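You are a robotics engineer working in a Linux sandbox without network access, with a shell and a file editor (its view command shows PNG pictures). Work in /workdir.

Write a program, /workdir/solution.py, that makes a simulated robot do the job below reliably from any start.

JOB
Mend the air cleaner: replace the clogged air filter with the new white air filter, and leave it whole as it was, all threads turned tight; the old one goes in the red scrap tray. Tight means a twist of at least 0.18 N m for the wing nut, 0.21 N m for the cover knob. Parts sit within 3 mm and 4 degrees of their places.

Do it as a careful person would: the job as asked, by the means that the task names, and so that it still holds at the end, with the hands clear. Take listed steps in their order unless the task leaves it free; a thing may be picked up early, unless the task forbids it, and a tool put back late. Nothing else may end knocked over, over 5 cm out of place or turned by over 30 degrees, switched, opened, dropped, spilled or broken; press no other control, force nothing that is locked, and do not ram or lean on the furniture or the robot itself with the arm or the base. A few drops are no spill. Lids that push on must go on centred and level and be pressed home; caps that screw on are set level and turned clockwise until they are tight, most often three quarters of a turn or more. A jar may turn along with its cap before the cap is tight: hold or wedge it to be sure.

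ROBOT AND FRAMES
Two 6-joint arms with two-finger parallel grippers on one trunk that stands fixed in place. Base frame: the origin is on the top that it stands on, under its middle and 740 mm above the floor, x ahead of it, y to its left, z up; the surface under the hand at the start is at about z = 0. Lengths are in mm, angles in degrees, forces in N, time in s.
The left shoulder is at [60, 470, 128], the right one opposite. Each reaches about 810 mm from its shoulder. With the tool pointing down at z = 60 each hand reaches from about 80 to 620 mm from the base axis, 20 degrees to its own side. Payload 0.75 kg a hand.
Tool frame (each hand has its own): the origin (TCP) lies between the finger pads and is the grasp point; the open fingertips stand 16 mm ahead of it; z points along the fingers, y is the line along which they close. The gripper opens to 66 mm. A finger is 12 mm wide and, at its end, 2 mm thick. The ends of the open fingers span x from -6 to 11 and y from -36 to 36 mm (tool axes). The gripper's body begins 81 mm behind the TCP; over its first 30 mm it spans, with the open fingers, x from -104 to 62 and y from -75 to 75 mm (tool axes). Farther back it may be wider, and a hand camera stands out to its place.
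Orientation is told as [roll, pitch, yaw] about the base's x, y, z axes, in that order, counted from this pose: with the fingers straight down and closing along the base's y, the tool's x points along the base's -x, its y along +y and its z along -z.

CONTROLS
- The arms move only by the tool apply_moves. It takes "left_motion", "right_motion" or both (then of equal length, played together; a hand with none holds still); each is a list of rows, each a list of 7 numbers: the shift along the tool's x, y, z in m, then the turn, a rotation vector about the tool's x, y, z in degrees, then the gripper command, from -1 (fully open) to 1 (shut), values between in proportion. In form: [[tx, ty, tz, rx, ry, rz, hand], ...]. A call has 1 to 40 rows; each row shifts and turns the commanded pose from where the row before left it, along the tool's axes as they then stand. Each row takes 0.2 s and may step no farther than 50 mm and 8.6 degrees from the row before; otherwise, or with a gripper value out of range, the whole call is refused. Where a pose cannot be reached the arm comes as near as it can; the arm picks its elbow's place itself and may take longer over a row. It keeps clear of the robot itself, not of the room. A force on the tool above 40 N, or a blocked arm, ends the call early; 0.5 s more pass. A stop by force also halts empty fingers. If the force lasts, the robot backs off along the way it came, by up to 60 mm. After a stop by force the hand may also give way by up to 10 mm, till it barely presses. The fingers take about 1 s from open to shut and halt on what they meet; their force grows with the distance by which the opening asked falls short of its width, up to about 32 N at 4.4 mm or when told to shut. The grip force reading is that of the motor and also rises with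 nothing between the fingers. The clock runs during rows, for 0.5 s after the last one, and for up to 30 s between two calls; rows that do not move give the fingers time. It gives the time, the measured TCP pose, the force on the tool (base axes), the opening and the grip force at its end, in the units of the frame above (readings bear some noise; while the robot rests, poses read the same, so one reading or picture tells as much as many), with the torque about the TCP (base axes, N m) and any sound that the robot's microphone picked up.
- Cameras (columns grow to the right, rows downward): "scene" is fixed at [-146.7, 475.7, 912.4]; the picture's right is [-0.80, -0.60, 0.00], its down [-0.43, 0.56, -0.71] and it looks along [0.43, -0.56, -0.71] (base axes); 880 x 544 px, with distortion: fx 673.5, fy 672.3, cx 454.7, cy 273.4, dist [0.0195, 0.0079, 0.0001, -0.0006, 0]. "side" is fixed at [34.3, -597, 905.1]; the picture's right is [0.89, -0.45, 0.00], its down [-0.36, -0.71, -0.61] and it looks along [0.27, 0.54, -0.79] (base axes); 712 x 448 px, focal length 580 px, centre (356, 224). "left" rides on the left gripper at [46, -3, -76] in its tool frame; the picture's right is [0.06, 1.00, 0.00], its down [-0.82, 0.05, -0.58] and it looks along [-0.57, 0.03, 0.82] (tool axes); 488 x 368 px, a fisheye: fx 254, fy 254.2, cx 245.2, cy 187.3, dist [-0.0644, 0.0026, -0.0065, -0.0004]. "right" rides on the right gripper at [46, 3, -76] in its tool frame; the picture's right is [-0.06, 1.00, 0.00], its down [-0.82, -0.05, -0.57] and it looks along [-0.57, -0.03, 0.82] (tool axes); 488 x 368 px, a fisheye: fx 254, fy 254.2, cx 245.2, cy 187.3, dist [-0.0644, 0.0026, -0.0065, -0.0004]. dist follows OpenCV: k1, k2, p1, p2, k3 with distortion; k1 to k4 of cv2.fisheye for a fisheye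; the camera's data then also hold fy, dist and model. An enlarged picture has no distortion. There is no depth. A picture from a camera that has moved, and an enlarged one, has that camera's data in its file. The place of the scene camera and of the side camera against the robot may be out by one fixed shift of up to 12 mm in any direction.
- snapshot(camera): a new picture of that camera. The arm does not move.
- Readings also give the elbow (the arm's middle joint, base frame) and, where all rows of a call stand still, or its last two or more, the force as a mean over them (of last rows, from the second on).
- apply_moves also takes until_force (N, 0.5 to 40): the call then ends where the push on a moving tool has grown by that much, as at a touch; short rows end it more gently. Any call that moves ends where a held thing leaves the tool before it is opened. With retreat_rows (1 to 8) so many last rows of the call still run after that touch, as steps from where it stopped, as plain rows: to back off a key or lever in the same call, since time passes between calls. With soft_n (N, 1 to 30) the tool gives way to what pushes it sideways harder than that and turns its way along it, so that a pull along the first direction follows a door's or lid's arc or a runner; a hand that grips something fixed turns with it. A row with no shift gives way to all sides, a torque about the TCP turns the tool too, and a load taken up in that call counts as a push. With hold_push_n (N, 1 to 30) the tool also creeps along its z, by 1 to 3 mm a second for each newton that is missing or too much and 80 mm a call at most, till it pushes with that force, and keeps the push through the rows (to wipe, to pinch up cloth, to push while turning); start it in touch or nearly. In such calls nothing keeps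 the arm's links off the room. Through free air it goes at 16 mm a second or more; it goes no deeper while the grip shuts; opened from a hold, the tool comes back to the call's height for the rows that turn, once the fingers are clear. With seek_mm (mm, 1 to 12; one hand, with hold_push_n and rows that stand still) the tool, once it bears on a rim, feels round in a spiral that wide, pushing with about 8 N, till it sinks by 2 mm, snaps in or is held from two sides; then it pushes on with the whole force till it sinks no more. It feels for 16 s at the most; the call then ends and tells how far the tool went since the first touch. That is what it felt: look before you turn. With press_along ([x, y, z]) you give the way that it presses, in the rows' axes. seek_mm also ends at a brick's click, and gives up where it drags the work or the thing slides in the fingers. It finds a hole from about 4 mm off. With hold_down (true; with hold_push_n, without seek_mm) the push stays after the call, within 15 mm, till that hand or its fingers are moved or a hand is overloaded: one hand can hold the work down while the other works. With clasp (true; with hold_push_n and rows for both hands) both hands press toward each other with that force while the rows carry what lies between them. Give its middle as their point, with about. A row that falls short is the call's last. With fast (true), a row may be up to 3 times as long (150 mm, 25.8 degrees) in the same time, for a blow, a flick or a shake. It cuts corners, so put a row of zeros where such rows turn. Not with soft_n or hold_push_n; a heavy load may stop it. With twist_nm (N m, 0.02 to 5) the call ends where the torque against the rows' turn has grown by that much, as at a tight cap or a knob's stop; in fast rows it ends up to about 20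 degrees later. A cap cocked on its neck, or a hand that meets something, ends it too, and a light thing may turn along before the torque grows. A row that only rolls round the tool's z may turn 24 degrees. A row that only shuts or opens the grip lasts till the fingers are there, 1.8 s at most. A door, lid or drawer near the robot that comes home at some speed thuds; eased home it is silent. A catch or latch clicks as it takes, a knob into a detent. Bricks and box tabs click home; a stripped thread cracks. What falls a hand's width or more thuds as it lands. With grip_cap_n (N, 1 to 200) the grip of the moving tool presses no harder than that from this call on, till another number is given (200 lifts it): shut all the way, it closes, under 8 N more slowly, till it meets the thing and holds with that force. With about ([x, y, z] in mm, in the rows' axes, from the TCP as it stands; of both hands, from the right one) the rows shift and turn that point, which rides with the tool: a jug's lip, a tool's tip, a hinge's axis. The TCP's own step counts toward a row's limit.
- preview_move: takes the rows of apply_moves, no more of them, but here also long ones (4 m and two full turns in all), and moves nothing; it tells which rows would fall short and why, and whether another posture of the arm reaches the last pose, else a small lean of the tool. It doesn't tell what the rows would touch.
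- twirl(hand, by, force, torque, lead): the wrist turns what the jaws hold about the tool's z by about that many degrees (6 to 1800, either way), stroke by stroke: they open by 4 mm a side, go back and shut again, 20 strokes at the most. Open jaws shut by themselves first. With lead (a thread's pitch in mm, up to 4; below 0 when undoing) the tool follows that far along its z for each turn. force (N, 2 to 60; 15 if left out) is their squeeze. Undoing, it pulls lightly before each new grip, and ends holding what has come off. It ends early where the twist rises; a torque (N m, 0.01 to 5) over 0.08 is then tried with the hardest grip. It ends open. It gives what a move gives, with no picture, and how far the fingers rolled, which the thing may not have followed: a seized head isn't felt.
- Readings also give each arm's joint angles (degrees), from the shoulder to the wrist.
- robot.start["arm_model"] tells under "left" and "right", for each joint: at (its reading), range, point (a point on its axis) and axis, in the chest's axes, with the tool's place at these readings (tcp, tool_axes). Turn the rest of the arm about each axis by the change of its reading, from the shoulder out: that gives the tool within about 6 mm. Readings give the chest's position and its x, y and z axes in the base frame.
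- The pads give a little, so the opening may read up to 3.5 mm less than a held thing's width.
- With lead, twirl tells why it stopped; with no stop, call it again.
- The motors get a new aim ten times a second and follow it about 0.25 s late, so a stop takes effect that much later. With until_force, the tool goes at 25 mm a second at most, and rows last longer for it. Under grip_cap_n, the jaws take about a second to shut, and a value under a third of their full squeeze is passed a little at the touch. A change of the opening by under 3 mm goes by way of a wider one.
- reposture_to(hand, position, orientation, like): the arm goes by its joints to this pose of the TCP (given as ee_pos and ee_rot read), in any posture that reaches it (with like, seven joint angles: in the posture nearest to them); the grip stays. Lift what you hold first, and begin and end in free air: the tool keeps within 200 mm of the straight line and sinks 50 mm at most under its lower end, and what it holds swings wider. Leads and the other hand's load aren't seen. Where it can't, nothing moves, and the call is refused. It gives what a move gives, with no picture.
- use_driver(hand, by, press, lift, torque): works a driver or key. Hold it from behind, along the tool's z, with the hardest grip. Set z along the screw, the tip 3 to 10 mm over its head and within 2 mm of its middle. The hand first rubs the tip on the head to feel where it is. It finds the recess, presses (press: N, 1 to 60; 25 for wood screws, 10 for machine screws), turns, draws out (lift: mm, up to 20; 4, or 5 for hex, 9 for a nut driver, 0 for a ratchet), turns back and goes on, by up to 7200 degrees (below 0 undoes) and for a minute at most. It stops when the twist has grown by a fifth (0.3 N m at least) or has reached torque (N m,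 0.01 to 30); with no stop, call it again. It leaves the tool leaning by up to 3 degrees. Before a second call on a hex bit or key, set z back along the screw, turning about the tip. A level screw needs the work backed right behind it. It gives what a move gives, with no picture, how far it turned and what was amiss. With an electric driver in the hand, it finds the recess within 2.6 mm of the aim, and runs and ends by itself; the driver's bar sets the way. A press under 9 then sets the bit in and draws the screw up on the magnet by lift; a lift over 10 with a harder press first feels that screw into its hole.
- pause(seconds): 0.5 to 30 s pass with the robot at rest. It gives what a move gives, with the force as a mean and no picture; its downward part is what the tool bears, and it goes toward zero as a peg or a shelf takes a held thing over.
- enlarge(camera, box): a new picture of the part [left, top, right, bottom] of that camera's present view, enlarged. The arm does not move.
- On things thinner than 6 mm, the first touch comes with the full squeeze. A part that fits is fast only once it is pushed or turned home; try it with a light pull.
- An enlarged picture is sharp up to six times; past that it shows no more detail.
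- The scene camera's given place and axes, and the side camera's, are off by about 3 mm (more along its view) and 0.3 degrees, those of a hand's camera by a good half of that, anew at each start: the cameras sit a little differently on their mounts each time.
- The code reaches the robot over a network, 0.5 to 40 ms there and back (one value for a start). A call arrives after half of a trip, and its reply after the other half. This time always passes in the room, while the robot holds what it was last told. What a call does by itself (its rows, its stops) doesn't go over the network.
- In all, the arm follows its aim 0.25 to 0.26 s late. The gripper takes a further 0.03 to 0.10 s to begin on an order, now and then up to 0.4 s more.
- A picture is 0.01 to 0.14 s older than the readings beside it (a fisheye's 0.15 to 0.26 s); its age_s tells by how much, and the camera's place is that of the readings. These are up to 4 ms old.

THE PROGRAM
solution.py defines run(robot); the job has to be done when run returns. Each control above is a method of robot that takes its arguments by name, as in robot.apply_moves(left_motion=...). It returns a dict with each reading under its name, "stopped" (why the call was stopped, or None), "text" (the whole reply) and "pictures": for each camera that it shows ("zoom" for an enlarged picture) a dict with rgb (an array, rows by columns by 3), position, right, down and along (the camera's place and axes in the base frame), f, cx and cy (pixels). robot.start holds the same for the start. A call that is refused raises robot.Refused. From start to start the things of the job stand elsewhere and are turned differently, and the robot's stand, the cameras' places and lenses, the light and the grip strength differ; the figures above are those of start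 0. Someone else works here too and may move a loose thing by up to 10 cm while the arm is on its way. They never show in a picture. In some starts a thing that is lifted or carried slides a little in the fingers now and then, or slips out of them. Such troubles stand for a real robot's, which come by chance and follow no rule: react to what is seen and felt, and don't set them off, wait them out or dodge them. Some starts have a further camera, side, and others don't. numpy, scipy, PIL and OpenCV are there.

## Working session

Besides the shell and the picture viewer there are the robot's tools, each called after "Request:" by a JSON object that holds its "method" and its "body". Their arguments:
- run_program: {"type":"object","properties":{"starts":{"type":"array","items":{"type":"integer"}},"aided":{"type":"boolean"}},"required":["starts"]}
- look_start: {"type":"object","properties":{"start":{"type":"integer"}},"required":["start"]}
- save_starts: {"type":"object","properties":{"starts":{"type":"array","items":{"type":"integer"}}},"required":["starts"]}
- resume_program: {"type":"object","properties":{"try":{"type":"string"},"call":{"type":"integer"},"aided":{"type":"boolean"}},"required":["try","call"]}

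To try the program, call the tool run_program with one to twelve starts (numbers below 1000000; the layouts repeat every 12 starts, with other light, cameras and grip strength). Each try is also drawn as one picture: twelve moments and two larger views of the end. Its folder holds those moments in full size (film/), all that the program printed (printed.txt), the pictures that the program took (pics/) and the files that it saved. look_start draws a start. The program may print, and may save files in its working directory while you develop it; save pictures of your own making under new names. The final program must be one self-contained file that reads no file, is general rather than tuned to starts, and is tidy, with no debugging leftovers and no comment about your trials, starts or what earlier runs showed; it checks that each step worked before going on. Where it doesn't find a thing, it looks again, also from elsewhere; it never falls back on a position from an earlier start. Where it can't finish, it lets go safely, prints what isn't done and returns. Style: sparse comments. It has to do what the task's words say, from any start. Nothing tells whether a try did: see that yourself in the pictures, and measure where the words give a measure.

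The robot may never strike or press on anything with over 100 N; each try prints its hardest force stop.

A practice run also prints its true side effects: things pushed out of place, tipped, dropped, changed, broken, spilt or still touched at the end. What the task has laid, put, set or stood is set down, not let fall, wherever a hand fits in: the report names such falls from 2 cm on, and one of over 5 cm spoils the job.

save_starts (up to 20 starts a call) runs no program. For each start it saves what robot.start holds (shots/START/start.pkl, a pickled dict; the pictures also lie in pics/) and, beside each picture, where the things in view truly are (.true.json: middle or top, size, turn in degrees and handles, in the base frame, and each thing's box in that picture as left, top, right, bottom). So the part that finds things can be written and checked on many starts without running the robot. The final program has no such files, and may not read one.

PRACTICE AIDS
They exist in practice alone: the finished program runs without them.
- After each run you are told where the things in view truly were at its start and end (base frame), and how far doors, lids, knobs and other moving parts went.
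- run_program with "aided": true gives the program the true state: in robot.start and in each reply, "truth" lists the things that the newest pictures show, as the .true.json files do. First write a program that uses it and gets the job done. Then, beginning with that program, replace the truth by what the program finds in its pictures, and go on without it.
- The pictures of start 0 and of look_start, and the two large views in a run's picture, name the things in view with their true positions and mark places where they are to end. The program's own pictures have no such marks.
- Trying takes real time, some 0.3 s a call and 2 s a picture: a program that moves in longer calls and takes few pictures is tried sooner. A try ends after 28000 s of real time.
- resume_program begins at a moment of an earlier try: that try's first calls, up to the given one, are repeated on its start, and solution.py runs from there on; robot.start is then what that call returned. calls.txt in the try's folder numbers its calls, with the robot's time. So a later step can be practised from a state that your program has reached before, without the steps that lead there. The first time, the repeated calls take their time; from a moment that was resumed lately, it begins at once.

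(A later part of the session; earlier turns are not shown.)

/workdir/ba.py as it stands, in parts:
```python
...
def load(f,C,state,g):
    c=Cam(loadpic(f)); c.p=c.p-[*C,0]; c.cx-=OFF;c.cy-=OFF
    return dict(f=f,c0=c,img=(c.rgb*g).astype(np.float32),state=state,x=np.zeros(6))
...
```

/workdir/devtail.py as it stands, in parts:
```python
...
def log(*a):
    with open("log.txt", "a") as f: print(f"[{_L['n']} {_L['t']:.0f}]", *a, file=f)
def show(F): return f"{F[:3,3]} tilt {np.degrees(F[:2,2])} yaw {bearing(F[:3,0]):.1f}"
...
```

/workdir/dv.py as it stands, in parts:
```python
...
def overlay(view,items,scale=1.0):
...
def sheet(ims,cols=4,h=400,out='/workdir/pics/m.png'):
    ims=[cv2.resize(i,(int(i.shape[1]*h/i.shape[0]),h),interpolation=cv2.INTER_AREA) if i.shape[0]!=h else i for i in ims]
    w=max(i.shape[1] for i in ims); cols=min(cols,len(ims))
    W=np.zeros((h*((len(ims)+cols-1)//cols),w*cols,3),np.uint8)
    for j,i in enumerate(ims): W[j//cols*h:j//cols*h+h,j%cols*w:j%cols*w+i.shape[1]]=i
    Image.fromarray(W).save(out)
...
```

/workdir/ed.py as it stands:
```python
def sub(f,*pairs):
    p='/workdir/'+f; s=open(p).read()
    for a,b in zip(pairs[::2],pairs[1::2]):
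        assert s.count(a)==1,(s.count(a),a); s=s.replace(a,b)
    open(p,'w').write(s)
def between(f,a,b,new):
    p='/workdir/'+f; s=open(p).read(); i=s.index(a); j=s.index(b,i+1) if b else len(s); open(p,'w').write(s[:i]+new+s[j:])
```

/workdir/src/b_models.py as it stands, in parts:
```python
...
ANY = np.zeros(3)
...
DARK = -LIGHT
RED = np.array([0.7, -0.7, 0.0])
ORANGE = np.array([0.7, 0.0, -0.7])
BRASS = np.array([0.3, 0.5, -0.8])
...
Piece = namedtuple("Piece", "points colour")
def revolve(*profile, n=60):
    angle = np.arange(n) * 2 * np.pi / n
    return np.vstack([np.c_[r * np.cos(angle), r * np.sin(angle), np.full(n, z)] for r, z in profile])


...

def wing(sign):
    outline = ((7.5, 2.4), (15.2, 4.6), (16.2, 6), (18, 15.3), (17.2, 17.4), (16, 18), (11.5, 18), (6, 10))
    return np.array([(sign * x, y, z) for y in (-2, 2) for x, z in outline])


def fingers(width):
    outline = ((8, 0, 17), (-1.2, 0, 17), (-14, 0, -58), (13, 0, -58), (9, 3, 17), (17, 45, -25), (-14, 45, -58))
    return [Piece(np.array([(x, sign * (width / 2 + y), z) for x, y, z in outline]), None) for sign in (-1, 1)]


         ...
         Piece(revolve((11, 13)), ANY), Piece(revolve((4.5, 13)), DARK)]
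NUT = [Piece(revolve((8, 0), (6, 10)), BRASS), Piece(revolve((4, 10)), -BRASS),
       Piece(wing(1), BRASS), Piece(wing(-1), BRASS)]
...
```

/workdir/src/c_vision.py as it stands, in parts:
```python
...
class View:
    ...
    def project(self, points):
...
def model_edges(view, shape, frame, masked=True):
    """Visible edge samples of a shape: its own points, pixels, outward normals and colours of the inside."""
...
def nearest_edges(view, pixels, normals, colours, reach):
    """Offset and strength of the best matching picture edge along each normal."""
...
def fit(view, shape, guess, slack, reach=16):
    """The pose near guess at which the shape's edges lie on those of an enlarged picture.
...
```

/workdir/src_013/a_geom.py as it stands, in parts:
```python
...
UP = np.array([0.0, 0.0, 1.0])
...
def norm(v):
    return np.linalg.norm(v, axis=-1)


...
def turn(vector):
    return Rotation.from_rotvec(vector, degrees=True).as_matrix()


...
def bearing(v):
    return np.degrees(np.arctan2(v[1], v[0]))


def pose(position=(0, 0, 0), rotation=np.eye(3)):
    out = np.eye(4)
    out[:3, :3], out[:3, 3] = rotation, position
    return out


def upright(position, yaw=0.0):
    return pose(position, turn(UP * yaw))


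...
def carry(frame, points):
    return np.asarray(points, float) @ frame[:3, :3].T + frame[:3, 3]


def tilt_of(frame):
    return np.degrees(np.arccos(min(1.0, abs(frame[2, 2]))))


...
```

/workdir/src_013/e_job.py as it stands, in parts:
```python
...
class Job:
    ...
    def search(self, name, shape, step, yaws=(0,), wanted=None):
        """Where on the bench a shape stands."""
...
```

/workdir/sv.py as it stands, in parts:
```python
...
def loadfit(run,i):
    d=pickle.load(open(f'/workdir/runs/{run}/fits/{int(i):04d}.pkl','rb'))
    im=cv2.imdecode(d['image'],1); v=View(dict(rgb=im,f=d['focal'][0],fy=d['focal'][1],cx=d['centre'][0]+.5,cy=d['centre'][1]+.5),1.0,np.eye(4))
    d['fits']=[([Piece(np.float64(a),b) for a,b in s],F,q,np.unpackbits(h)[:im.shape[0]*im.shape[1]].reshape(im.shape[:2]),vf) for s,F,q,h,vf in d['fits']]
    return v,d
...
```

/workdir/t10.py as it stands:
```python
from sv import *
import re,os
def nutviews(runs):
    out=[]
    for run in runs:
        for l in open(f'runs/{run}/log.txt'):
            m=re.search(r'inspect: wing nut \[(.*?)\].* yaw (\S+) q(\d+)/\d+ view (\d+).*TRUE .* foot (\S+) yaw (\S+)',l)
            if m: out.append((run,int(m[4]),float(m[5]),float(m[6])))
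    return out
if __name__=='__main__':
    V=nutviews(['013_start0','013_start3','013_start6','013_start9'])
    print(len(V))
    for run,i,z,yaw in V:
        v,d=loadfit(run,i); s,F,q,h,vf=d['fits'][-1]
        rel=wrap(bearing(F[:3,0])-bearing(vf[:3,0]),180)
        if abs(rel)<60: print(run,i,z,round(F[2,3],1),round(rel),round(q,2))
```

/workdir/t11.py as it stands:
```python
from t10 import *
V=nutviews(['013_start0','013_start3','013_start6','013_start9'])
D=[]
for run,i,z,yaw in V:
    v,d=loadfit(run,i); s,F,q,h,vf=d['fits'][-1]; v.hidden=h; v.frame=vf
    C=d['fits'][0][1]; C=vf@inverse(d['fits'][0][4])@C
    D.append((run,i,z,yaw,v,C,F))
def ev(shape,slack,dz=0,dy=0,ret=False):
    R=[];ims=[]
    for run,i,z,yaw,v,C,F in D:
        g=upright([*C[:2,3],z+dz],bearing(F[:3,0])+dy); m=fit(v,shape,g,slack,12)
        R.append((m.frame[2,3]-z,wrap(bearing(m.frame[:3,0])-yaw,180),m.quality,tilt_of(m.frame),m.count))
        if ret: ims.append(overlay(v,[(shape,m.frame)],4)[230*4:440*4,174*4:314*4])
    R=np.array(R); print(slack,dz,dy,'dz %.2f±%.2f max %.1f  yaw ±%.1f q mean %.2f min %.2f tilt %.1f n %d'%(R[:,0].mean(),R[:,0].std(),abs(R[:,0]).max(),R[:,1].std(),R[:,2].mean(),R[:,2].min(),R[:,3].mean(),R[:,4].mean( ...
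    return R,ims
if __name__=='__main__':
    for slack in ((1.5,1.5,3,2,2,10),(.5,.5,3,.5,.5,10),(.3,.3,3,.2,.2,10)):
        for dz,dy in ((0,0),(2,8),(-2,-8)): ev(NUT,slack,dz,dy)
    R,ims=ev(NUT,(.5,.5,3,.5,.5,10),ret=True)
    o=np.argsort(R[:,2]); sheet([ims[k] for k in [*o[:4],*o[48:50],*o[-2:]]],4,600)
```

View /workdir/pics/m.png

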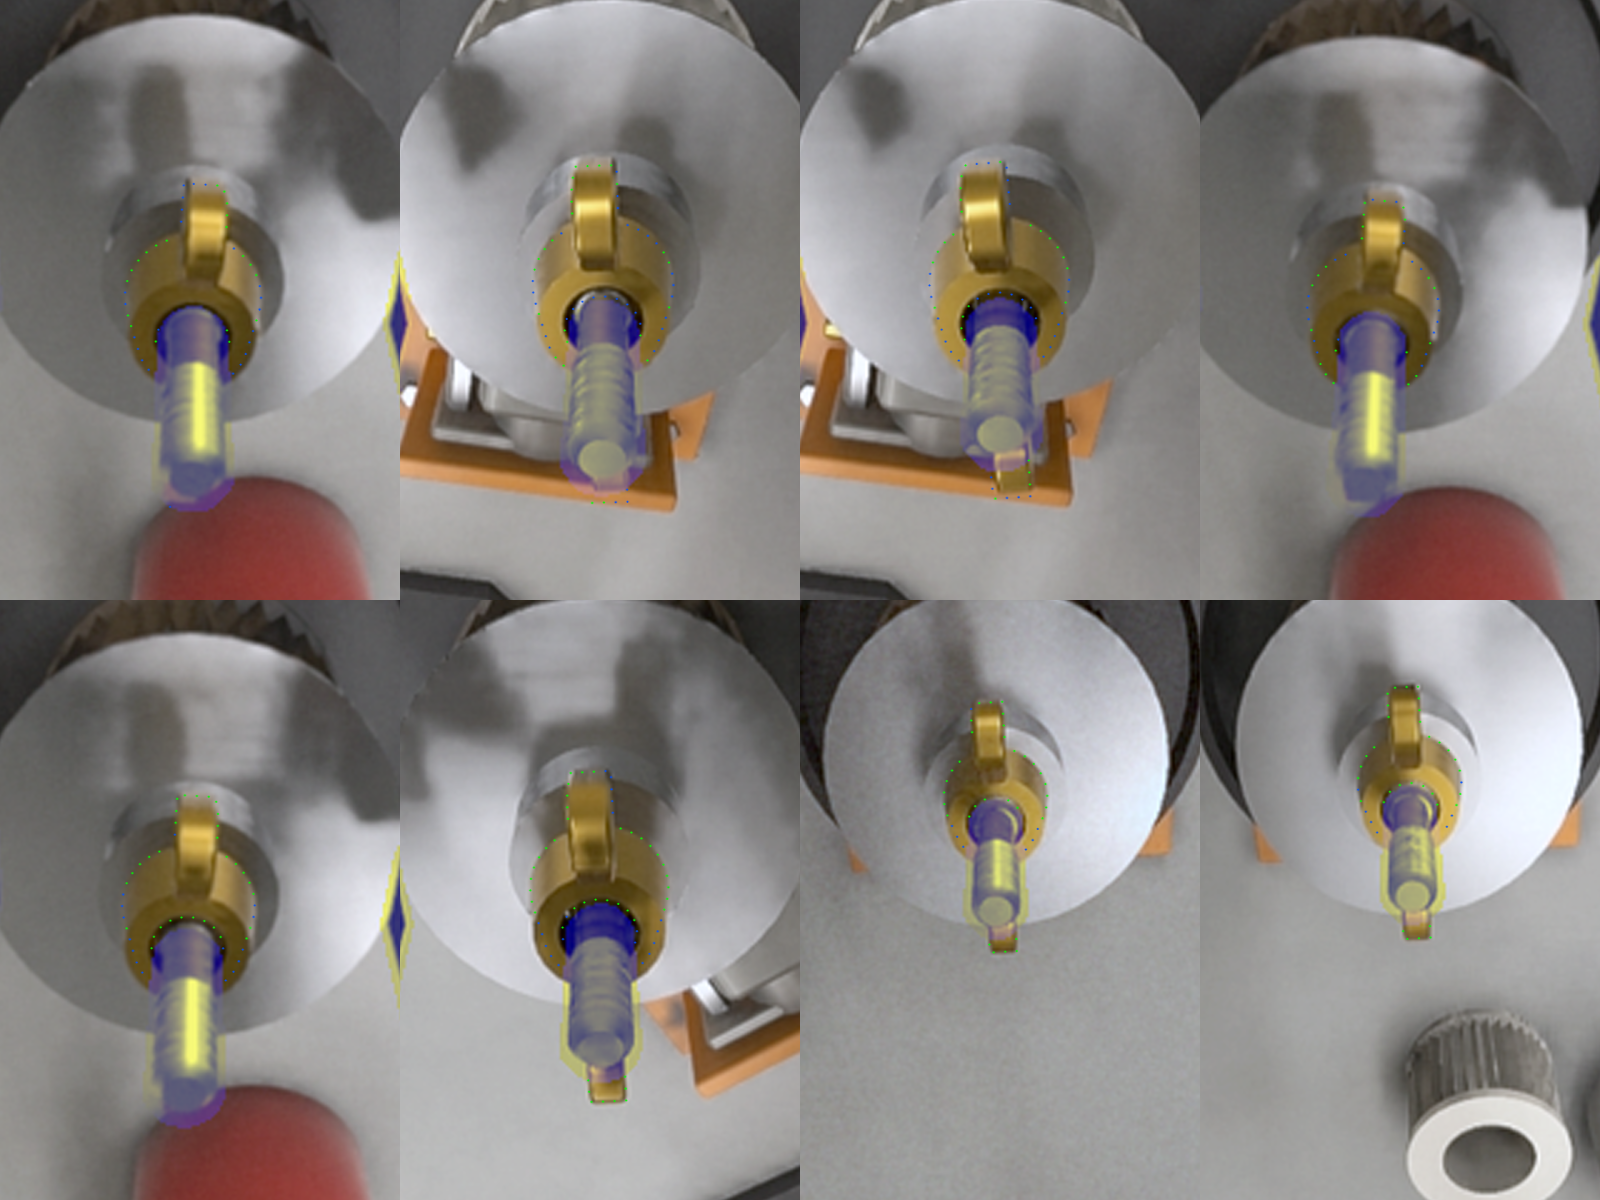

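```bash
cd /workdir && nproc && cat > t12.py <<'EOF'
from t11 import *
import glob
from multiprocessing import Pool
cv2.setNumThreads(1)
E=[]  # other nut views (bench, in hand)
stud={(r,i) for r,i,*_ in D}
for f in sorted(glob.glob('runs/01[23]_*/fits/*.pkl')):
    run,i=f.split('/')[1],int(f[-8:-4])
    if (run,i) in stud: continue
    d=pickle.load(open(f,'rb'))
    ks=[k for k,x in enumerate(d['fits']) if len(x[0])==4 and len(x[0][-1][0])==16]
    if not ks: continue
    v,d=loadfit(run,i); s,F,q,h,vf=d['fits'][ks[-1]]; v.hidden=h; v.frame=vf
    E.append((run,i,v,F))
def mk(p):
    r0,r1,h,rh,t,x1,z1,x2,z2,x3,z3,x4=p
    ol=((7,2.4),(x1,z1),(x1+1,z1+1.4),(x2,z2),(x2-.6,z2+1.9),(x3,z3),(x4,z3),(6,10))
    w=lambda sg:np.array([(sg*x,y,z) for y in(-t,t) for x,z in ol])
    return [Piece(revolve((r0,0),(r1,h)),BRASS),Piece(revolve((rh,h)),-BRASS),Piece(w(1),BRASS),Piece(w(-1),BRASS)]
def soft(v,shape,F):
    p,px,n,c=model_edges(v,shape,F); o,s=nearest_edges(v,px,n,c,3)
    return (np.exp(-.5*(o/.7)**2)*(s>1.5)).mean() if len(p) else 0
def score(p):
    shape=mk(p);S=[]
    for run,i,z,yaw,v,C,F in D[::2]:
        m=fit(v,shape,upright([*C[:2,3],z],bearing(F[:3,0])),(.7,.7,.4,1,1,10),6); S.append(soft(v,shape,m.frame))
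    for run,i,v,F in E[::2]:
        m=fit(v,shape,F,(2,2,2,2,2,10),6); S.append(soft(v,shape,m.frame))
    return np.mean(S)
if __name__=='__main__':
    print(len(D),len(E))
    p=np.array([8,6,10,4,2,15.2,4.6,18,15.3,16,18,11.5]);b=score(p);print(b)
    with Pool() as P:
        for st in (.6,.6,.3,.3,.15):
            c=[p+sg*st*e for e in np.eye(len(p)) for sg in(1,-1)];r=np.array(P.map(score,c)).reshape(-1,2)
            g=np.where(r.max(1)>b+.001,np.where(r[:,0]>r[:,1],1,-1),0)*st
            c2=[p+g,p+g/2,c[r.argmax()]];r2=P.map(score,c2)
            if max(r2)>b: p=c2[int(np.argmax(r2))];b=max(r2)
            print(p,round(b,3),flush=True)
EOF
OMP_NUM_THREADS=1 timeout 560 python3 t12.py
```

```text
2
100 27
0.5890674156345274
[ 8.   6.6 10.   4.   2.  15.2  4.6 18.  15.3 16.  18.  11.5] 0.647
[ 8.   6.9 10.3  4.   2.  15.2  4.6 17.7 15.3 16.  18.  11.5] 0.706
[ 7.85  6.9  10.15  4.15  1.85 15.2   4.6  17.7  15.45 16.   17.85 11.65] 0.822
[ 7.85  6.9  10.15  4.15  1.85 15.2   4.6  17.7  15.45 16.   17.85 11.35] 0.822
[ 7.77  6.9  10.15  4.23  1.85 15.2   4.6  17.7  15.45 16.   17.85 11.35] 0.834
```

```bash
cd /workdir && python3 - <<'EOF'
from ed import *
between('src/b_models.py','def wing(sign):','def fingers(','''def wing(sign):
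    outline = ((7, 2.4), (15.2, 4.6), (16.2, 6), (17.7, 15.4), (17.1, 17.3), (16, 17.9), (11.4, 17.9), (6, 10))
    return np.array([(sign * x, y, z) for y in (-1.85, 1.85) for x, z in outline])


''')
sub('src/b_models.py','revolve((8, 0), (6, 10))','revolve((7.8, 0), (6.9, 10.1))','revolve((4, 10)), -BRASS','revolve((4.2, 10.1)), -BRASS')
EOF
cat > t13.py <<'EOF'
from t12 import *
for slack in ((1.5,1.5,3,2,2,10),(.5,.5,3,.5,.5,10)):
    for dz,dy in ((0,0),(2,8),(-2,-8),(0,-26)): ev(NUT,slack,dz,dy)
for run,i,v,F in E:
    m=fit(v,NUT,F,(8,8,8,2,2,10)); print(run,i,show(F)[:60],'->',m.frame[:3,3],round(tilt_of(m.frame),1),round(m.quality,2),m.count)
EOF
python3 t13.py
```

```text
(1.5, 1.5, 3, 2, 2, 10) 0 0 dz 0.16±0.43 max 1.3  yaw ±0.4 q mean 0.92 min 0.73 tilt 0.6 n 52
(1.5, 1.5, 3, 2, 2, 10) 2 8 dz 0.25±0.43 max 1.6  yaw ±0.4 q mean 0.92 min 0.76 tilt 0.6 n 52
(1.5, 1.5, 3, 2, 2, 10) -2 -8 dz 0.07±0.45 max 1.4  yaw ±0.4 q mean 0.93 min 0.69 tilt 0.6 n 52
(1.5, 1.5, 3, 2, 2, 10) 0 -26 dz 0.17±0.43 max 1.0  yaw ±8.2 q mean 0.70 min 0.42 tilt 0.5 n 41
(0.5, 0.5, 3, 0.5, 0.5, 10) 0 0 dz 0.13±0.34 max 0.9  yaw ±0.4 q mean 0.93 min 0.81 tilt 0.1 n 52
(0.5, 0.5, 3, 0.5, 0.5, 10) 2 8 dz 0.19±0.33 max 1.0  yaw ±0.4 q mean 0.92 min 0.81 tilt 0.1 n 52
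(0.5, 0.5, 3, 0.5, 0.5, 10) -2 -8 dz 0.06±0.35 max 0.8  yaw ±0.4 q mean 0.93 min 0.77 tilt 0.1 n 52
(0.5, 0.5, 3, 0.5, 0.5, 10) 0 -26 dz 0.09±0.35 max 0.8  yaw ±7.9 q mean 0.70 min 0.44 tilt 0.1 n 41
013_start0 275 [ 260.72 -295.    149.87] [-3.25 10.11 21.79] -> [ 260.22 -295.02  150.47] 5.9 0.71 45
013_start0 282 [ 350.01 -499.74   45.29] [-1.59  0.55 -0.16] -> [ 349.78 -499.5    45.4 ] 0.4 0.73 46
013_start0 469 [ 351.55 -498.15   -0.22] [-0.98 -1.88 -0.17] -> [ 351.04 -498.      0.86] 1.2 0.97 60
013_start0 482 [ 259.28 -299.97  200.87] [-8.95  6.53 88.91] -> [ 258.99 -300.1   200.94] 4.3 0.86 57
013_start0 488 [ 263.26 -291.87  178.03] [-0.05  0.31 89.61] -> [ 262.91 -292.49  178.58] 4.8 0.86 54
013_start0 494 [ 263.21 -291.93  179.35] [ 0.36  0.21 89.43] -> [ 262.92 -292.26  179.71] 5.6 0.88 57
013_start3 317 [159.1   23.55 151.35] [  11.55    3.3  -105.69] -> [158.73  22.52 147.81] 9.7 0.67 40
013_start3 323 [378.39 158.06  50.66] [  8.58   6.1  -61.35] -> [378.05 158.06  50.71] 9.1 0.7 43
013_start3 484 [380.36 157.95  -0.4 ] [ -1.04  -0.99 -60.42] -> [380.21 158.37   0.51] 0.4 0.95 61
013_start3 494 [153.59  26.47 187.19] [  9.11   8.69 -89.95] -> [153.66  27.02 187.9 ] 9.1 0.76 47
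013_start3 500 [157.21  21.62 184.97] [  5.04   6.   -90.15] -> [157.47  21.94 184.45] 2.1 0.7 42
013_start3 506 [158.07  20.68 179.51] [ -1.89  -7.69 -89.25] -> [157.69  19.69 178.23] 7.8 0.76 47
013_start3 512 [158.07  17.75 177.49] [  2.21   8.11 -90.63] -> [158.46  19.67 178.55] 4.0 0.66 38
013_start3 516 [159.13  20.32 179.76] [ -2.15  -7.99 -89.13] -> [158.64  22.75 181.43] 9.0 0.79 52
013_start3 525 [156.38  18.07 177.74] [ -0.25   8.31 -82.06] -> [156.49  16.96 175.39] 7.9 1.0 52
013_start3 531 [158.23  19.01 177.58] [  1.89   2.5  -89.56] -> [158.57  19.77 178.43] 3.3 0.92 46
013_start3 537 [157.88  19.88 180.79] [ -0.91   0.82 -89.35] -> [158.44  20.16 181.22] 0.5 0.88 43
013_start3 543 [157.54  19.27 181.46] [ -0.05   0.01 -90.22] -> [158.34  19.3  181.8 ] 2.8 0.86 43
013_start3 653 [158.48  19.79 138.52] [ -4.06  -1.15 132.74] -> [158.7   19.21 136.98] 1.6 0.91 50
013_start6 295 [265.08  23.98 151.59] [  3.11   2.35 -85.3 ] -> [265.04  24.85 153.07] 2.1 0.87 53
013_start6 302 [100.95 250.65  46.9 ] [  3.86   3.82 -74.57] -> [100.6  251.12  47.32] 1.8 0.84 51
013_start6 476 [103.51 243.27 -12.91] [ -3.19  -4.48 -75.43] -> [101.49 249.23  -0.98] 4.8 0.83 49
013_start9 283 [ 111.86 -187.29  151.73] [ -14.65   -8.41 -117.94] -> [ 112.2  -186.63  148.68] 15.0 0.73 38
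013_start9 290 [270.34 -91.    47.62] [  -1.57   -1.11 -105.41] -> [270.87 -89.24  44.4 ] 2.8 0.83 43
013_start9 473 [272.7  -86.13  -0.95] [   1.35   -0.08 -105.37] -> [272.6  -86.61   0.15] 0.9 0.95 56
013_start9 486 [ 112.81 -186.7   193.33] [ -6.78  -9.18 -90.11] -> [ 112.51 -186.3   192.14] 9.5 0.77 44
013_start9 490 [ 112.52 -185.35  179.5 ] [ -0.23  -0.33 -90.2 ] -> [ 112.2  -185.14  179.08] 1.6 0.79 45
```

```bash
cd /workdir && cat > t14.py <<'EOF'
from t12 import *
ims=[]
for run,i,v,F in E:
    if F[2,3]<20: continue
    _,d=loadfit(run,i); t=d['truth']['wing nut']
    g=upright(F[:3,3],bearing(F[:3,0])); out=[]
    for slack in ((3,3,3,3,3,6),(3,3,3,1,1,6),(3,3,3,.3,.3,6)):
        m=fit(v,NUT,g,slack); out.append(f"{m.frame[:3,3].round(1)} t{tilt_of(m.frame):.1f} q{m.quality:.2f}")
    print(run,i,'true tilt',t['tilt'],'foot',t['foot_top_z'][0],*out)
    if (run[-1],i) in (('9',283),('3',494),('3',506),('3',525),('0',482),('3',317),('9',486),('3',323)):
        ims.append(overlay(v,[(NUT,m.frame)],4)[230*4:440*4,174*4:314*4])
sheet(ims,4,600)
EOF
python3 t14.py
```

```text
013_start0 275 true tilt 1 foot 149.0 [ 261.2 -294.4  149.4] t1.1 q0.82 [ 261.3 -294.3  149.3] t0.5 q0.82 [ 261.4 -294.3  149.2] t0.1 q0.82
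013_start0 282 true tilt 9 foot 41.0 [ 350.6 -499.3   44.8] t7.0 q0.83 [ 349.8 -499.5   45.3] t0.2 q0.73 [ 349.7 -499.5   45.4] t0.0 q0.73
013_start0 482 true tilt 1 foot 199.0 [ 258.9 -299.2  200.1] t0.4 q0.97 [ 258.9 -299.2  200.1] t0.2 q0.97 [ 258.9 -299.1  200.1] t0.0 q0.97
013_start0 488 true tilt 9 foot 173.0 [ 262.8 -291.3  177.7] t8.0 q1.00 [ 263.1 -291.8  177.7] t0.9 q0.71 [ 263.3 -292.2  178.2] t0.1 q0.71
013_start0 494 true tilt 10 foot 175.0 [ 262.9 -291.6  179.2] t7.9 q0.97 [ 263.  -292.2  179.3] t1.2 q0.80 [ 263.3 -292.6  179.9] t0.1 q0.71
013_start3 317 true tilt 1 foot 147.0 [158.3  22.  147.9] t1.2 q0.65 [158.1  21.8 147.6] t0.2 q0.64 [158.   21.8 147.6] t0.0 q0.64
013_start3 323 true tilt 1 foot 49.0 [378.2 157.2  50.5] t2.1 q0.73 [378.1 157.   50.1] t0.9 q0.72 [378.1 156.8  49.8] t0.1 q0.76
013_start3 494 true tilt 3 foot 187.0 [153.6  26.7 188.4] t1.9 q0.89 [153.6  26.6 188.4] t1.0 q0.89 [153.4  26.5 188.4] t0.1 q0.81
013_start3 500 true tilt 9 foot 183.0 [157.4  20.8 183.7] t2.7 q0.84 [157.5  21.3 184. ] t1.0 q0.80 [157.4  21.4 184. ] t0.1 q0.79
013_start3 506 true tilt 16 foot 174.0 [157.6  20.2 178.5] t6.3 q0.75 [157.4  23.3 180.5] t0.7 q0.71 [157.3  23.4 180.5] t0.1 q0.71
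013_start3 512 true tilt 10 foot 172.0 [158.4  17.  176.3] t3.3 q0.79 [158.7  18.1 177.5] t0.8 q0.71 [158.9  18.4 177.9] t0.1 q0.67
013_start3 516 true tilt 16 foot 174.0 [158.7  21.2 179.9] t4.3 q0.68 [158.5  23.1 181.1] t0.9 q0.71 [158.4  23.2 181.1] t0.1 q0.74
013_start3 525 true tilt 8 foot 172.0 [156.6  16.9 175.4] t7.1 q0.98 [157.1  14.1 173.1] t1.4 q0.72 [157.4  14.  173.1] t0.1 q0.63
013_start3 531 true tilt 5 foot 176.0 [158.6  19.5 178.2] t2.7 q0.90 [158.5  18.6 177.5] t0.8 q0.86 [158.4  18.2 177.3] t0.1 q0.84
013_start3 537 true tilt 4 foot 180.0 [158.5  19.7 180.9] t1.1 q0.86 [158.4  20.1 181.2] t0.5 q0.86 [158.4  20.2 181.3] t0.1 q0.82
013_start3 543 true tilt 5 foot 180.0 [158.2  19.2 181.7] t2.0 q0.82 [158.   19.6 182. ] t0.9 q0.82 [157.9  19.7 182. ] t0.1 q0.72
013_start3 653 true tilt 0 foot 137.0 [158.6  19.3 137. ] t0.8 q0.91 [158.5  19.3 137. ] t0.4 q0.91 [158.5  19.3 137. ] t0.1 q0.91
013_start6 295 true tilt 0 foot 153.0 [265.   24.7 153. ] t1.1 q0.86 [265.   24.6 152.9] t0.5 q0.90 [264.9  24.4 152.8] t0.1 q0.86
013_start6 302 true tilt 3 foot 47.0 [100.6 251.   48. ] t4.1 q0.92 [100.6 250.9  47.4] t0.3 q0.87 [100.7 251.   47.4] t0.1 q0.87
013_start9 283 true tilt 1 foot 150.0 [ 112.1 -187.   151.6] t1.3 q0.89 [ 112.1 -187.   151.6] t0.8 q0.92 [ 112.  -186.9  151.4] t0.1 q0.89
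013_start9 290 true tilt 14 foot 42.0 [270.7 -90.1  46.3] t7.2 q0.78 [270.8 -89.5  44.9] t0.4 q0.75 [270.8 -89.7  45.1] t0.1 q0.75
013_start9 486 true tilt 2 foot 192.0 [ 112.4 -185.8  192.5] t0.3 q0.92 [ 112.4 -185.8  192.5] t0.2 q0.92 [ 112.4 -185.8  192.5] t0.0 q0.92
013_start9 490 true tilt 9 foot 175.0 [ 112.1 -185.   179.4] t7.1 q0.95 [ 112.3 -185.3  179.3] t1.1 q0.78 [ 112.5 -185.7  179.8] t0.1 q0.75
```

View /workdir/pics/m.png

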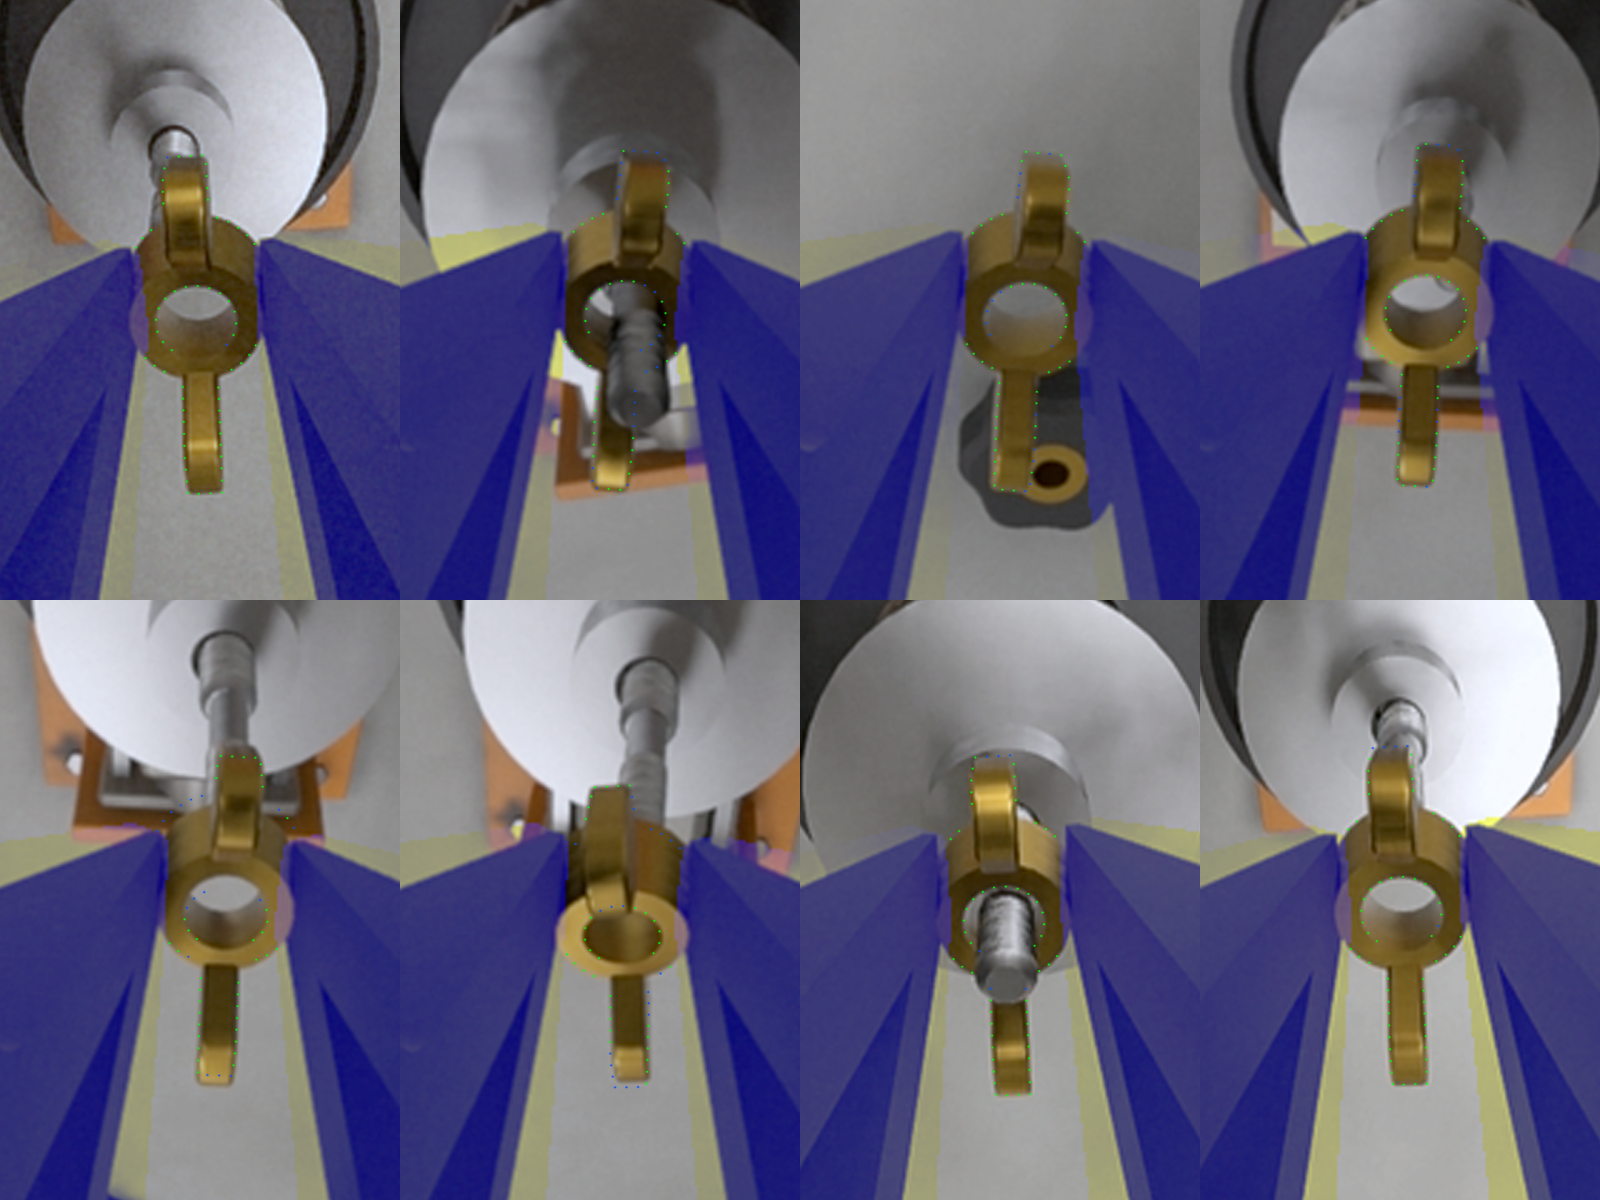

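```bash
cd /workdir && cat > t15.py <<'EOF'
from sv import *
import glob,re
from multiprocessing import Pool
cv2.setNumThreads(1)
def collect(name,pat='runs/01[23]_*'):
    out=[]
    for run in sorted(glob.glob(pat)):
        held=None
        for l in open(run+'/log.txt'):
            m=re.search(r'> (take_off|pick_up \w+) (.*)',l)
            if m: held=m[2].strip()
            m=re.search(r'(inspect|spot): %s \[.* view (\d+)'%name,l); k=-1
            if not m and held==name: m=re.search(r'(look): in hand .* view (\d+)',l); k=0
            if m:
                v,d=loadfit(run[5:],int(m[2])); fits=d['fits']
                if k==0: k=max(j for j,f in enumerate(fits) if len(f[0])==len(fits[0][0]) and len(f[0][0][0])==len(fits[0][0][0][0]))
                s,F,q,h,vf=fits[k]; v.hidden=h; v.frame=vf
                if q>.5: out.append((run[5:],int(m[2]),m[1],v,F,q))
    return out
def soft(v,shape,F):
    p,px,n,c=model_edges(v,shape,F); o,s=nearest_edges(v,px,n,c,3)
    return (np.exp(-.5*(o/.7)**2)*(s>1.5)).mean() if len(p) else 0
def lob(a,*profile):
    points = revolve(*profile, n=72); points[:, :2] *= 1 + a * np.cos(6 * np.arctan2(points[:, 1:2], points[:, :1])); return points
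M={'cover knob':([14.9,8,14.9,18,13,.74,6.25,3.2,21],lambda p:[Piece(lob(p[5]/10,(p[0],p[1]),(p[2],p[3]),(p[4],21)),DARK),Piece(revolve((p[6],p[8])),ORANGE),Piece(revolve((p[7],p[8])),DARK)]),
 'cover':([39.55,39.55,65,25.5,4,88],lambda p:[Piece(revolve((p[0],0),(p[1],p[2])),RED),Piece(revolve((p[3],p[5])),ANY),Piece(revolve((p[4],88)),DARK)]),
 'filter plate':([28,2.5,11,11,4.5,13],lambda p:[Piece(revolve((p[0],0),(p[0],p[1])),ANY),Piece(revolve((p[2],p[1]),(p[3],p[5])),ANY),Piece(revolve((p[3],p[5])),ANY),Piece(revolve((p[4],p[5])),DARK)])}
if __name__=='__main__':
    name=sys.argv[1]; p,mk=M[name]; p=np.array(p,float); D=collect(name); print(len(D)); D=D[::1+len(D)//40]
    def score(p):
        sh=mk(p); return np.mean([soft(v,sh,fit(v,sh,F,(1.5,1.5,.7,1,1,5),6).frame) for r,i,k,v,F,q in D])
    b=score(p);print(b)
    with Pool() as P:
        for st in (.6,.6,.3,.3,.15,.15):
            c=[p+sg*st*e for e in np.eye(len(p)) for sg in(1,-1)];r=np.array(P.map(score,c)).reshape(-1,2)
            g=np.where(r.max(1)>b+.001,np.where(r[:,0]>r[:,1],1,-1),0)*st
            c2=[p+g,p+g/2,c[r.argmax()]];r2=P.map(score,c2)
            if max(r2)>b: p=c2[int(np.argmax(r2))];b=max(r2)
        print(name,p,round(b,3),flush=True)
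    sh=mk(p); ims=[]
    for r,i,k,v,F,q in D[::len(D)//4][:4]:
        m=fit(v,sh,F,(3,3,3,2,2,6),6); c=v.project(carry(m.frame,UP*10 if name!='cover' else UP*70)).astype(int); h=70 if name=='cover knob' else 150
        c=np.clip(c,h,v.size-h); s=240/h
        ims.append(overlay(v,[(sh,m.frame)],s)[int((c[1]-h)*s):int((c[1]+h)*s),int((c[0]-h)*s):int((c[0]+h)*s)])
    sheet(ims,4,480,f'pics/r_{name[-4:]}.png')
EOF
export OMP_NUM_THREADS=1; for n in "cover knob" cover "filter plate"; do timeout 180 python3 t15.py "$n"; done; python3 -c "
from PIL import Image
I=[Image.open(f'/workdir/pics/r_{n}.png') for n in ('knob','over','late')];W=Image.new('RGB',(1920,1440))
for k,i in enumerate(I):W.paste(i,(0,480*k))
W.save('/workdir/pics/m.png')"
```

```text
159
0.6886389127517516
cover knob [14.75  8.45 14.9  18.3  12.7   0.74  6.25  3.2  21.  ] 0.714
16
0.6746933638365267
cover [39.85 39.55 64.7  24.9   3.85 88.15] 0.811
35
0.7954057262712487
filter plate [28.   1.9 11.  11.   4.5 13. ] 0.816
```

View /workdir/pics/m.png

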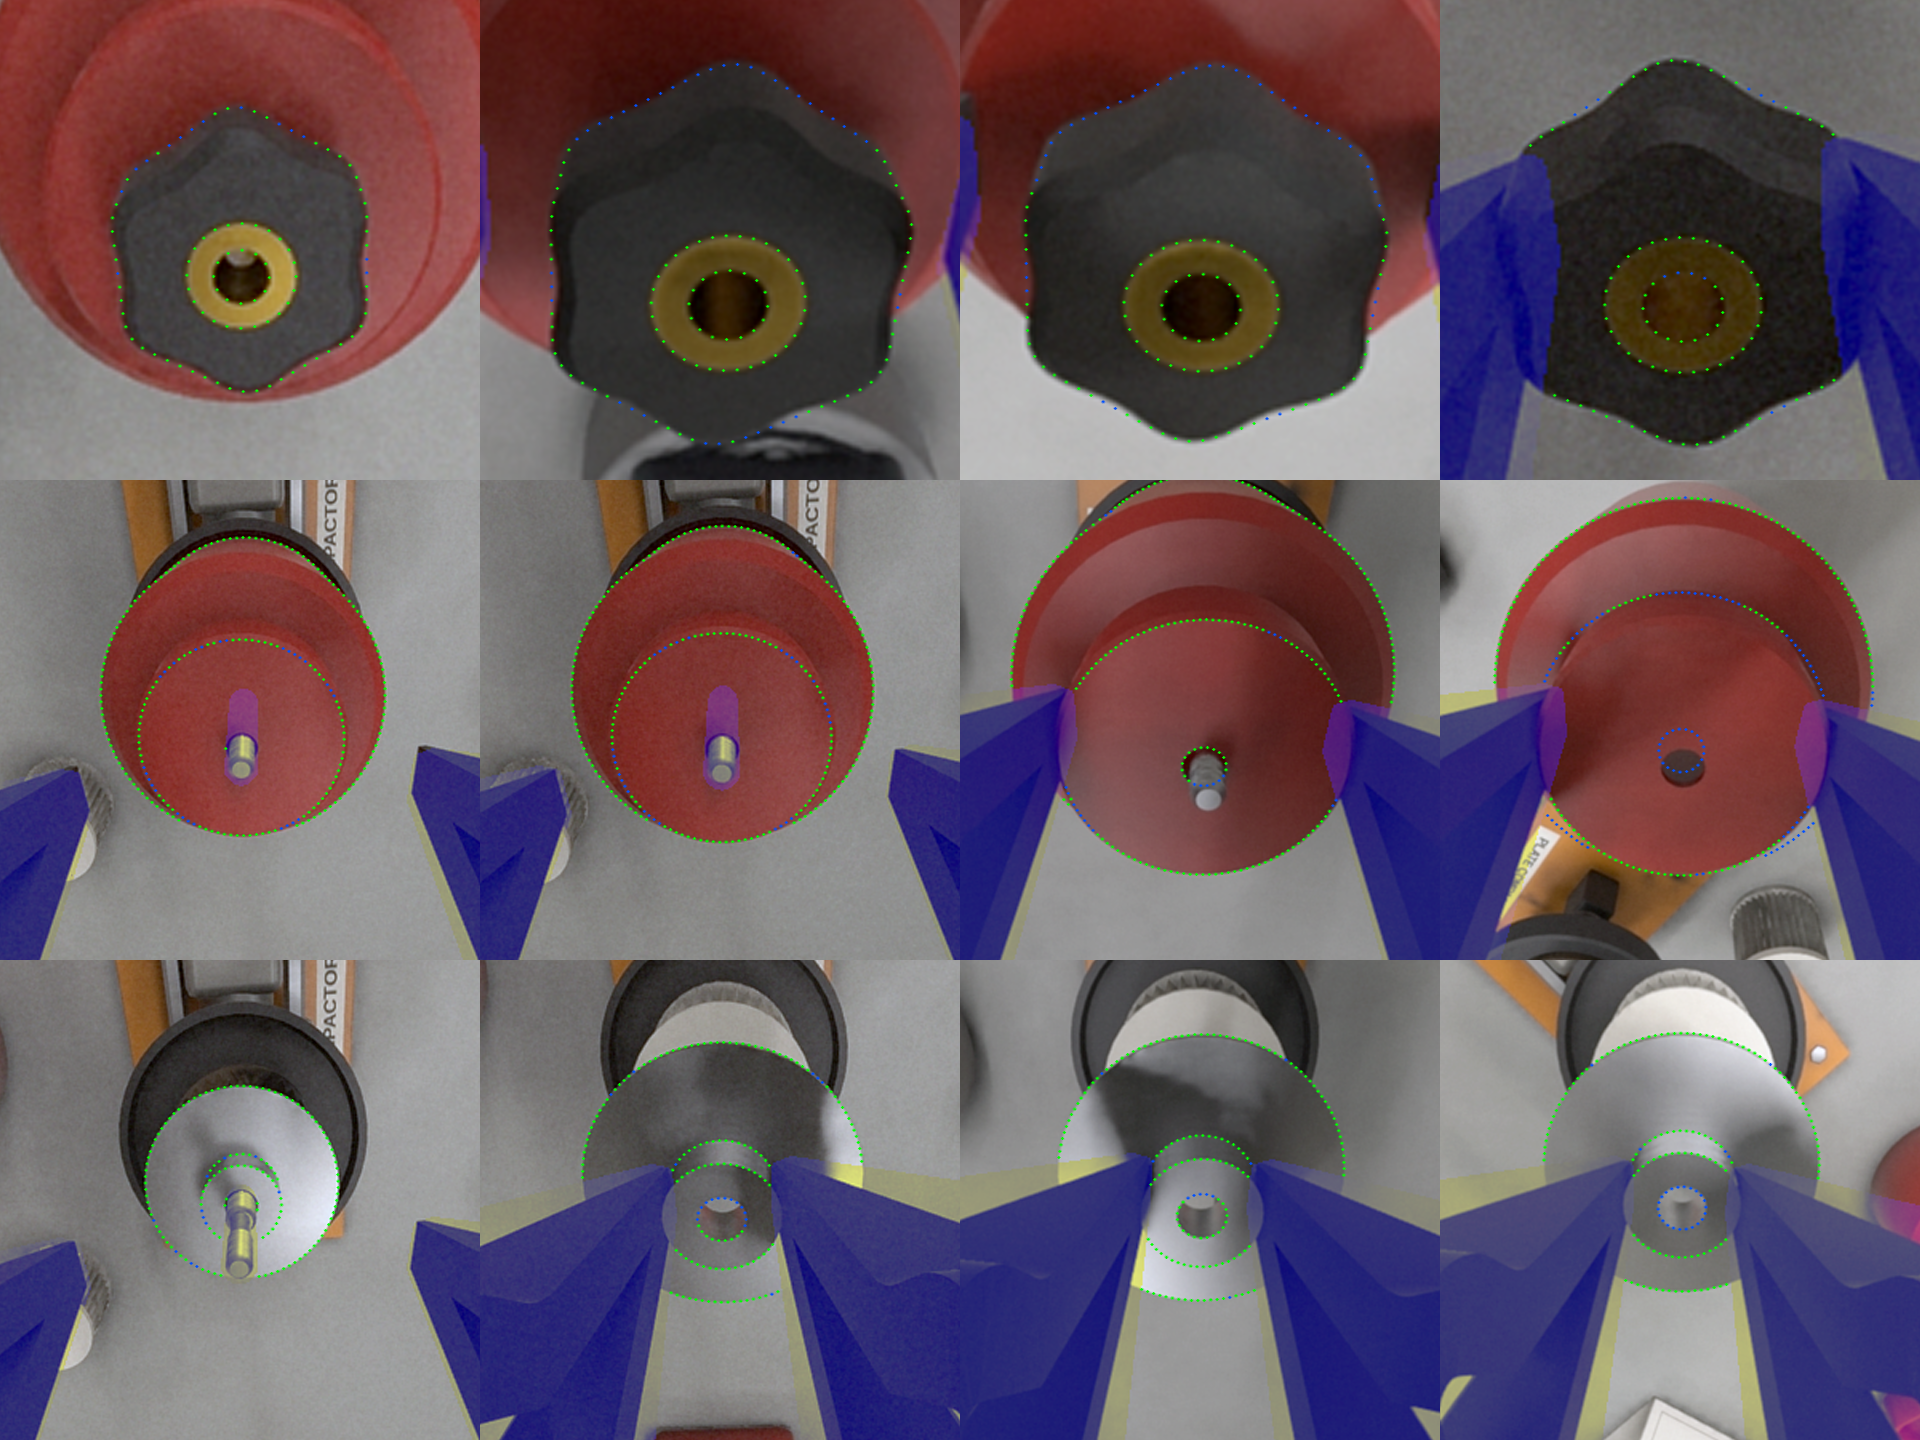

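```bash
cd /workdir && python3 - <<'EOF'
from ed import *
sub('t15.py',"""([39.55,39.55,65,25.5,4,88],lambda p:[Piece(revolve((p[0],0),(p[1],p[2])),RED),Piece(revolve((p[3],p[5])),ANY),Piece(revolve((p[4],88)),DARK)])""",
"""([39.7,39.7,64.7,24.9,3.85,88,37,68],lambda p:[Piece(revolve((p[0],0),(p[1],p[2])),RED),Piece(revolve((p[1],p[2])),ANY),Piece(revolve((p[3],p[5])),ANY),Piece(revolve((p[4],88)),DARK)])""",
"(p[4],21)),DARK)","(p[4],21)),ANY)","[14.9,8,14.9,18,13,.74","[14.75,8.45,14.9,18.3,12.7,.74")
EOF
export OMP_NUM_THREADS=1; for n in "cover knob" cover; do timeout 180 python3 t15.py "$n"; done
cat > t16.py <<'EOF'
from t15 import *
D=collect('cover')
A=[Piece(revolve((39.85,0),(39.55,64.7)),RED),Piece(revolve((24.9,88.1)),ANY),Piece(revolve((3.85,88)),DARK)]
B=[A[0],Piece(revolve((39.55,64.7)),ANY),*A[1:]]
for r,i,k,v,F,q in D:
    o=[]
    for sh in (A,B):
        ms=[fit(v,sh,F@pose(UP*80)@pose((dx,0,0),turn([0,t,0]))@pose(-UP*80),(3,3,3,3,3,6)) for dx,t in((0,0),(3,0),(-3,0),(0,4),(0,-4))]
        b=max(ms,key=lambda m:m.quality); o.append(' '.join(f"{m.quality:.2f}/{norm(carry(m.frame,UP*88)-carry(b.frame,UP*88)):.1f}" for m in ms)+f" tilt {tilt_of(b.frame):.1f}")
    print(r,i,k,round(q,2),' | '.join(o))
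EOF
python3 t16.py
```

```text
159
0.8088965186169712
cover knob [14.9   8.6  14.75 18.3  12.7   0.81  6.25  3.2  21.  ] 0.825
16
0.7120030756025589
cover [40.3  39.7  64.1  24.9   3.85 88.   37.   68.  ] 0.782
012_start0 127 inspect 0.81 0.87/0.0 0.84/0.0 0.84/0.0 0.86/0.0 0.85/0.0 tilt 0.3 | 0.68/0.2 0.72/0.1 0.69/0.1 0.74/0.0 0.72/0.1 tilt 0.4
012_start0 138 look 0.72 0.55/1.9 0.93/0.0 0.92/0.0 0.92/0.0 0.93/0.0 tilt 0.3 | 0.94/0.0 0.92/0.0 0.93/0.0 0.93/0.0 0.94/0.0 tilt 0.3
012_start9 126 inspect 0.84 0.83/0.0 0.66/1.1 0.83/0.0 0.83/0.0 0.66/1.1 tilt 0.5 | 0.59/0.1 0.60/0.0 0.59/0.0 0.58/0.1 0.58/0.1 tilt 1.4
012_start9 137 look 0.77 0.75/0.0 0.77/0.0 0.77/0.1 0.76/0.0 0.77/0.0 tilt 2.7 | 0.80/0.0 0.81/0.0 0.79/0.0 0.79/0.1 0.78/0.0 tilt 2.5
013_start0 128 inspect 0.78 0.88/0.0 0.85/0.0 0.88/0.0 0.87/0.0 0.87/0.0 tilt 0.3 | 0.57/0.1 0.58/0.0 0.56/0.2 0.56/0.2 0.57/0.2 tilt 1.2
013_start0 138 look 0.89 0.91/0.0 0.90/0.0 0.90/0.0 0.90/0.0 0.90/0.0 tilt 0.4 | 0.88/0.0 0.88/0.0 0.88/0.0 0.88/0.0 0.88/0.0 tilt 0.4
013_start0 145 look 0.73 0.57/1.8 0.73/1.3 0.58/1.8 0.92/0.0 0.74/1.3 tilt 1.3 | 0.77/1.2 0.76/1.2 0.77/1.2 0.94/0.0 0.76/1.2 tilt 1.3
013_start3 144 inspect 0.84 0.86/0.0 0.87/0.0 0.86/0.0 0.86/0.0 0.86/0.0 tilt 0.4 | 0.85/0.0 0.85/0.0 0.85/0.0 0.85/0.0 0.85/0.0 tilt 0.4
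013_start3 153 look 0.9 0.91/0.0 0.91/0.0 0.92/0.0 0.92/0.0 0.91/0.0 tilt 0.2 | 0.89/0.0 0.88/0.0 0.89/0.0 0.88/0.0 0.89/0.0 tilt 0.3
013_start3 160 look 0.71 0.73/0.0 0.72/0.0 0.72/0.2 0.72/0.0 0.72/0.0 tilt 4.0 | 0.92/0.0 0.93/0.0 0.92/0.0 0.92/0.0 0.92/0.0 tilt 1.3
013_start6 141 inspect 0.78 0.83/0.0 0.82/0.1 0.55/0.9 0.82/0.0 0.57/0.9 tilt 0.5 | 0.90/0.0 0.90/0.0 0.90/0.0 0.91/0.0 0.90/0.0 tilt 0.5
013_start6 150 look 0.71 0.78/0.0 0.78/0.0 0.78/0.0 0.78/0.0 0.79/0.0 tilt 3.5 | 0.77/0.0 0.79/0.0 0.79/0.0 0.79/0.0 0.79/0.0 tilt 3.3
013_start6 157 look 0.64 0.62/0.1 0.63/0.0 0.62/0.1 0.62/0.1 0.62/0.0 tilt 10.7 | 0.61/0.1 0.63/0.0 0.61/0.1 0.61/0.2 0.62/0.1 tilt 10.7
013_start9 132 inspect 0.85 0.60/0.1 0.60/0.1 0.62/0.1 0.62/0.2 0.62/0.0 tilt 3.0 | 0.60/0.1 0.59/0.1 0.59/0.1 0.59/0.1 0.60/0.0 tilt 1.4
013_start9 142 look 0.74 0.92/0.0 0.92/0.0 0.92/0.0 0.92/0.0 0.92/0.0 tilt 0.2 | 0.89/0.0 0.90/0.0 0.89/0.0 0.88/0.0 0.90/0.0 tilt 0.3
013_start9 148 look 0.72 0.80/0.0 0.79/0.0 0.78/0.1 0.78/0.1 0.79/0.0 tilt 3.9 | 0.82/0.0 0.82/0.0 0.81/0.0 0.82/0.0 0.83/0.0 tilt 3.7
```

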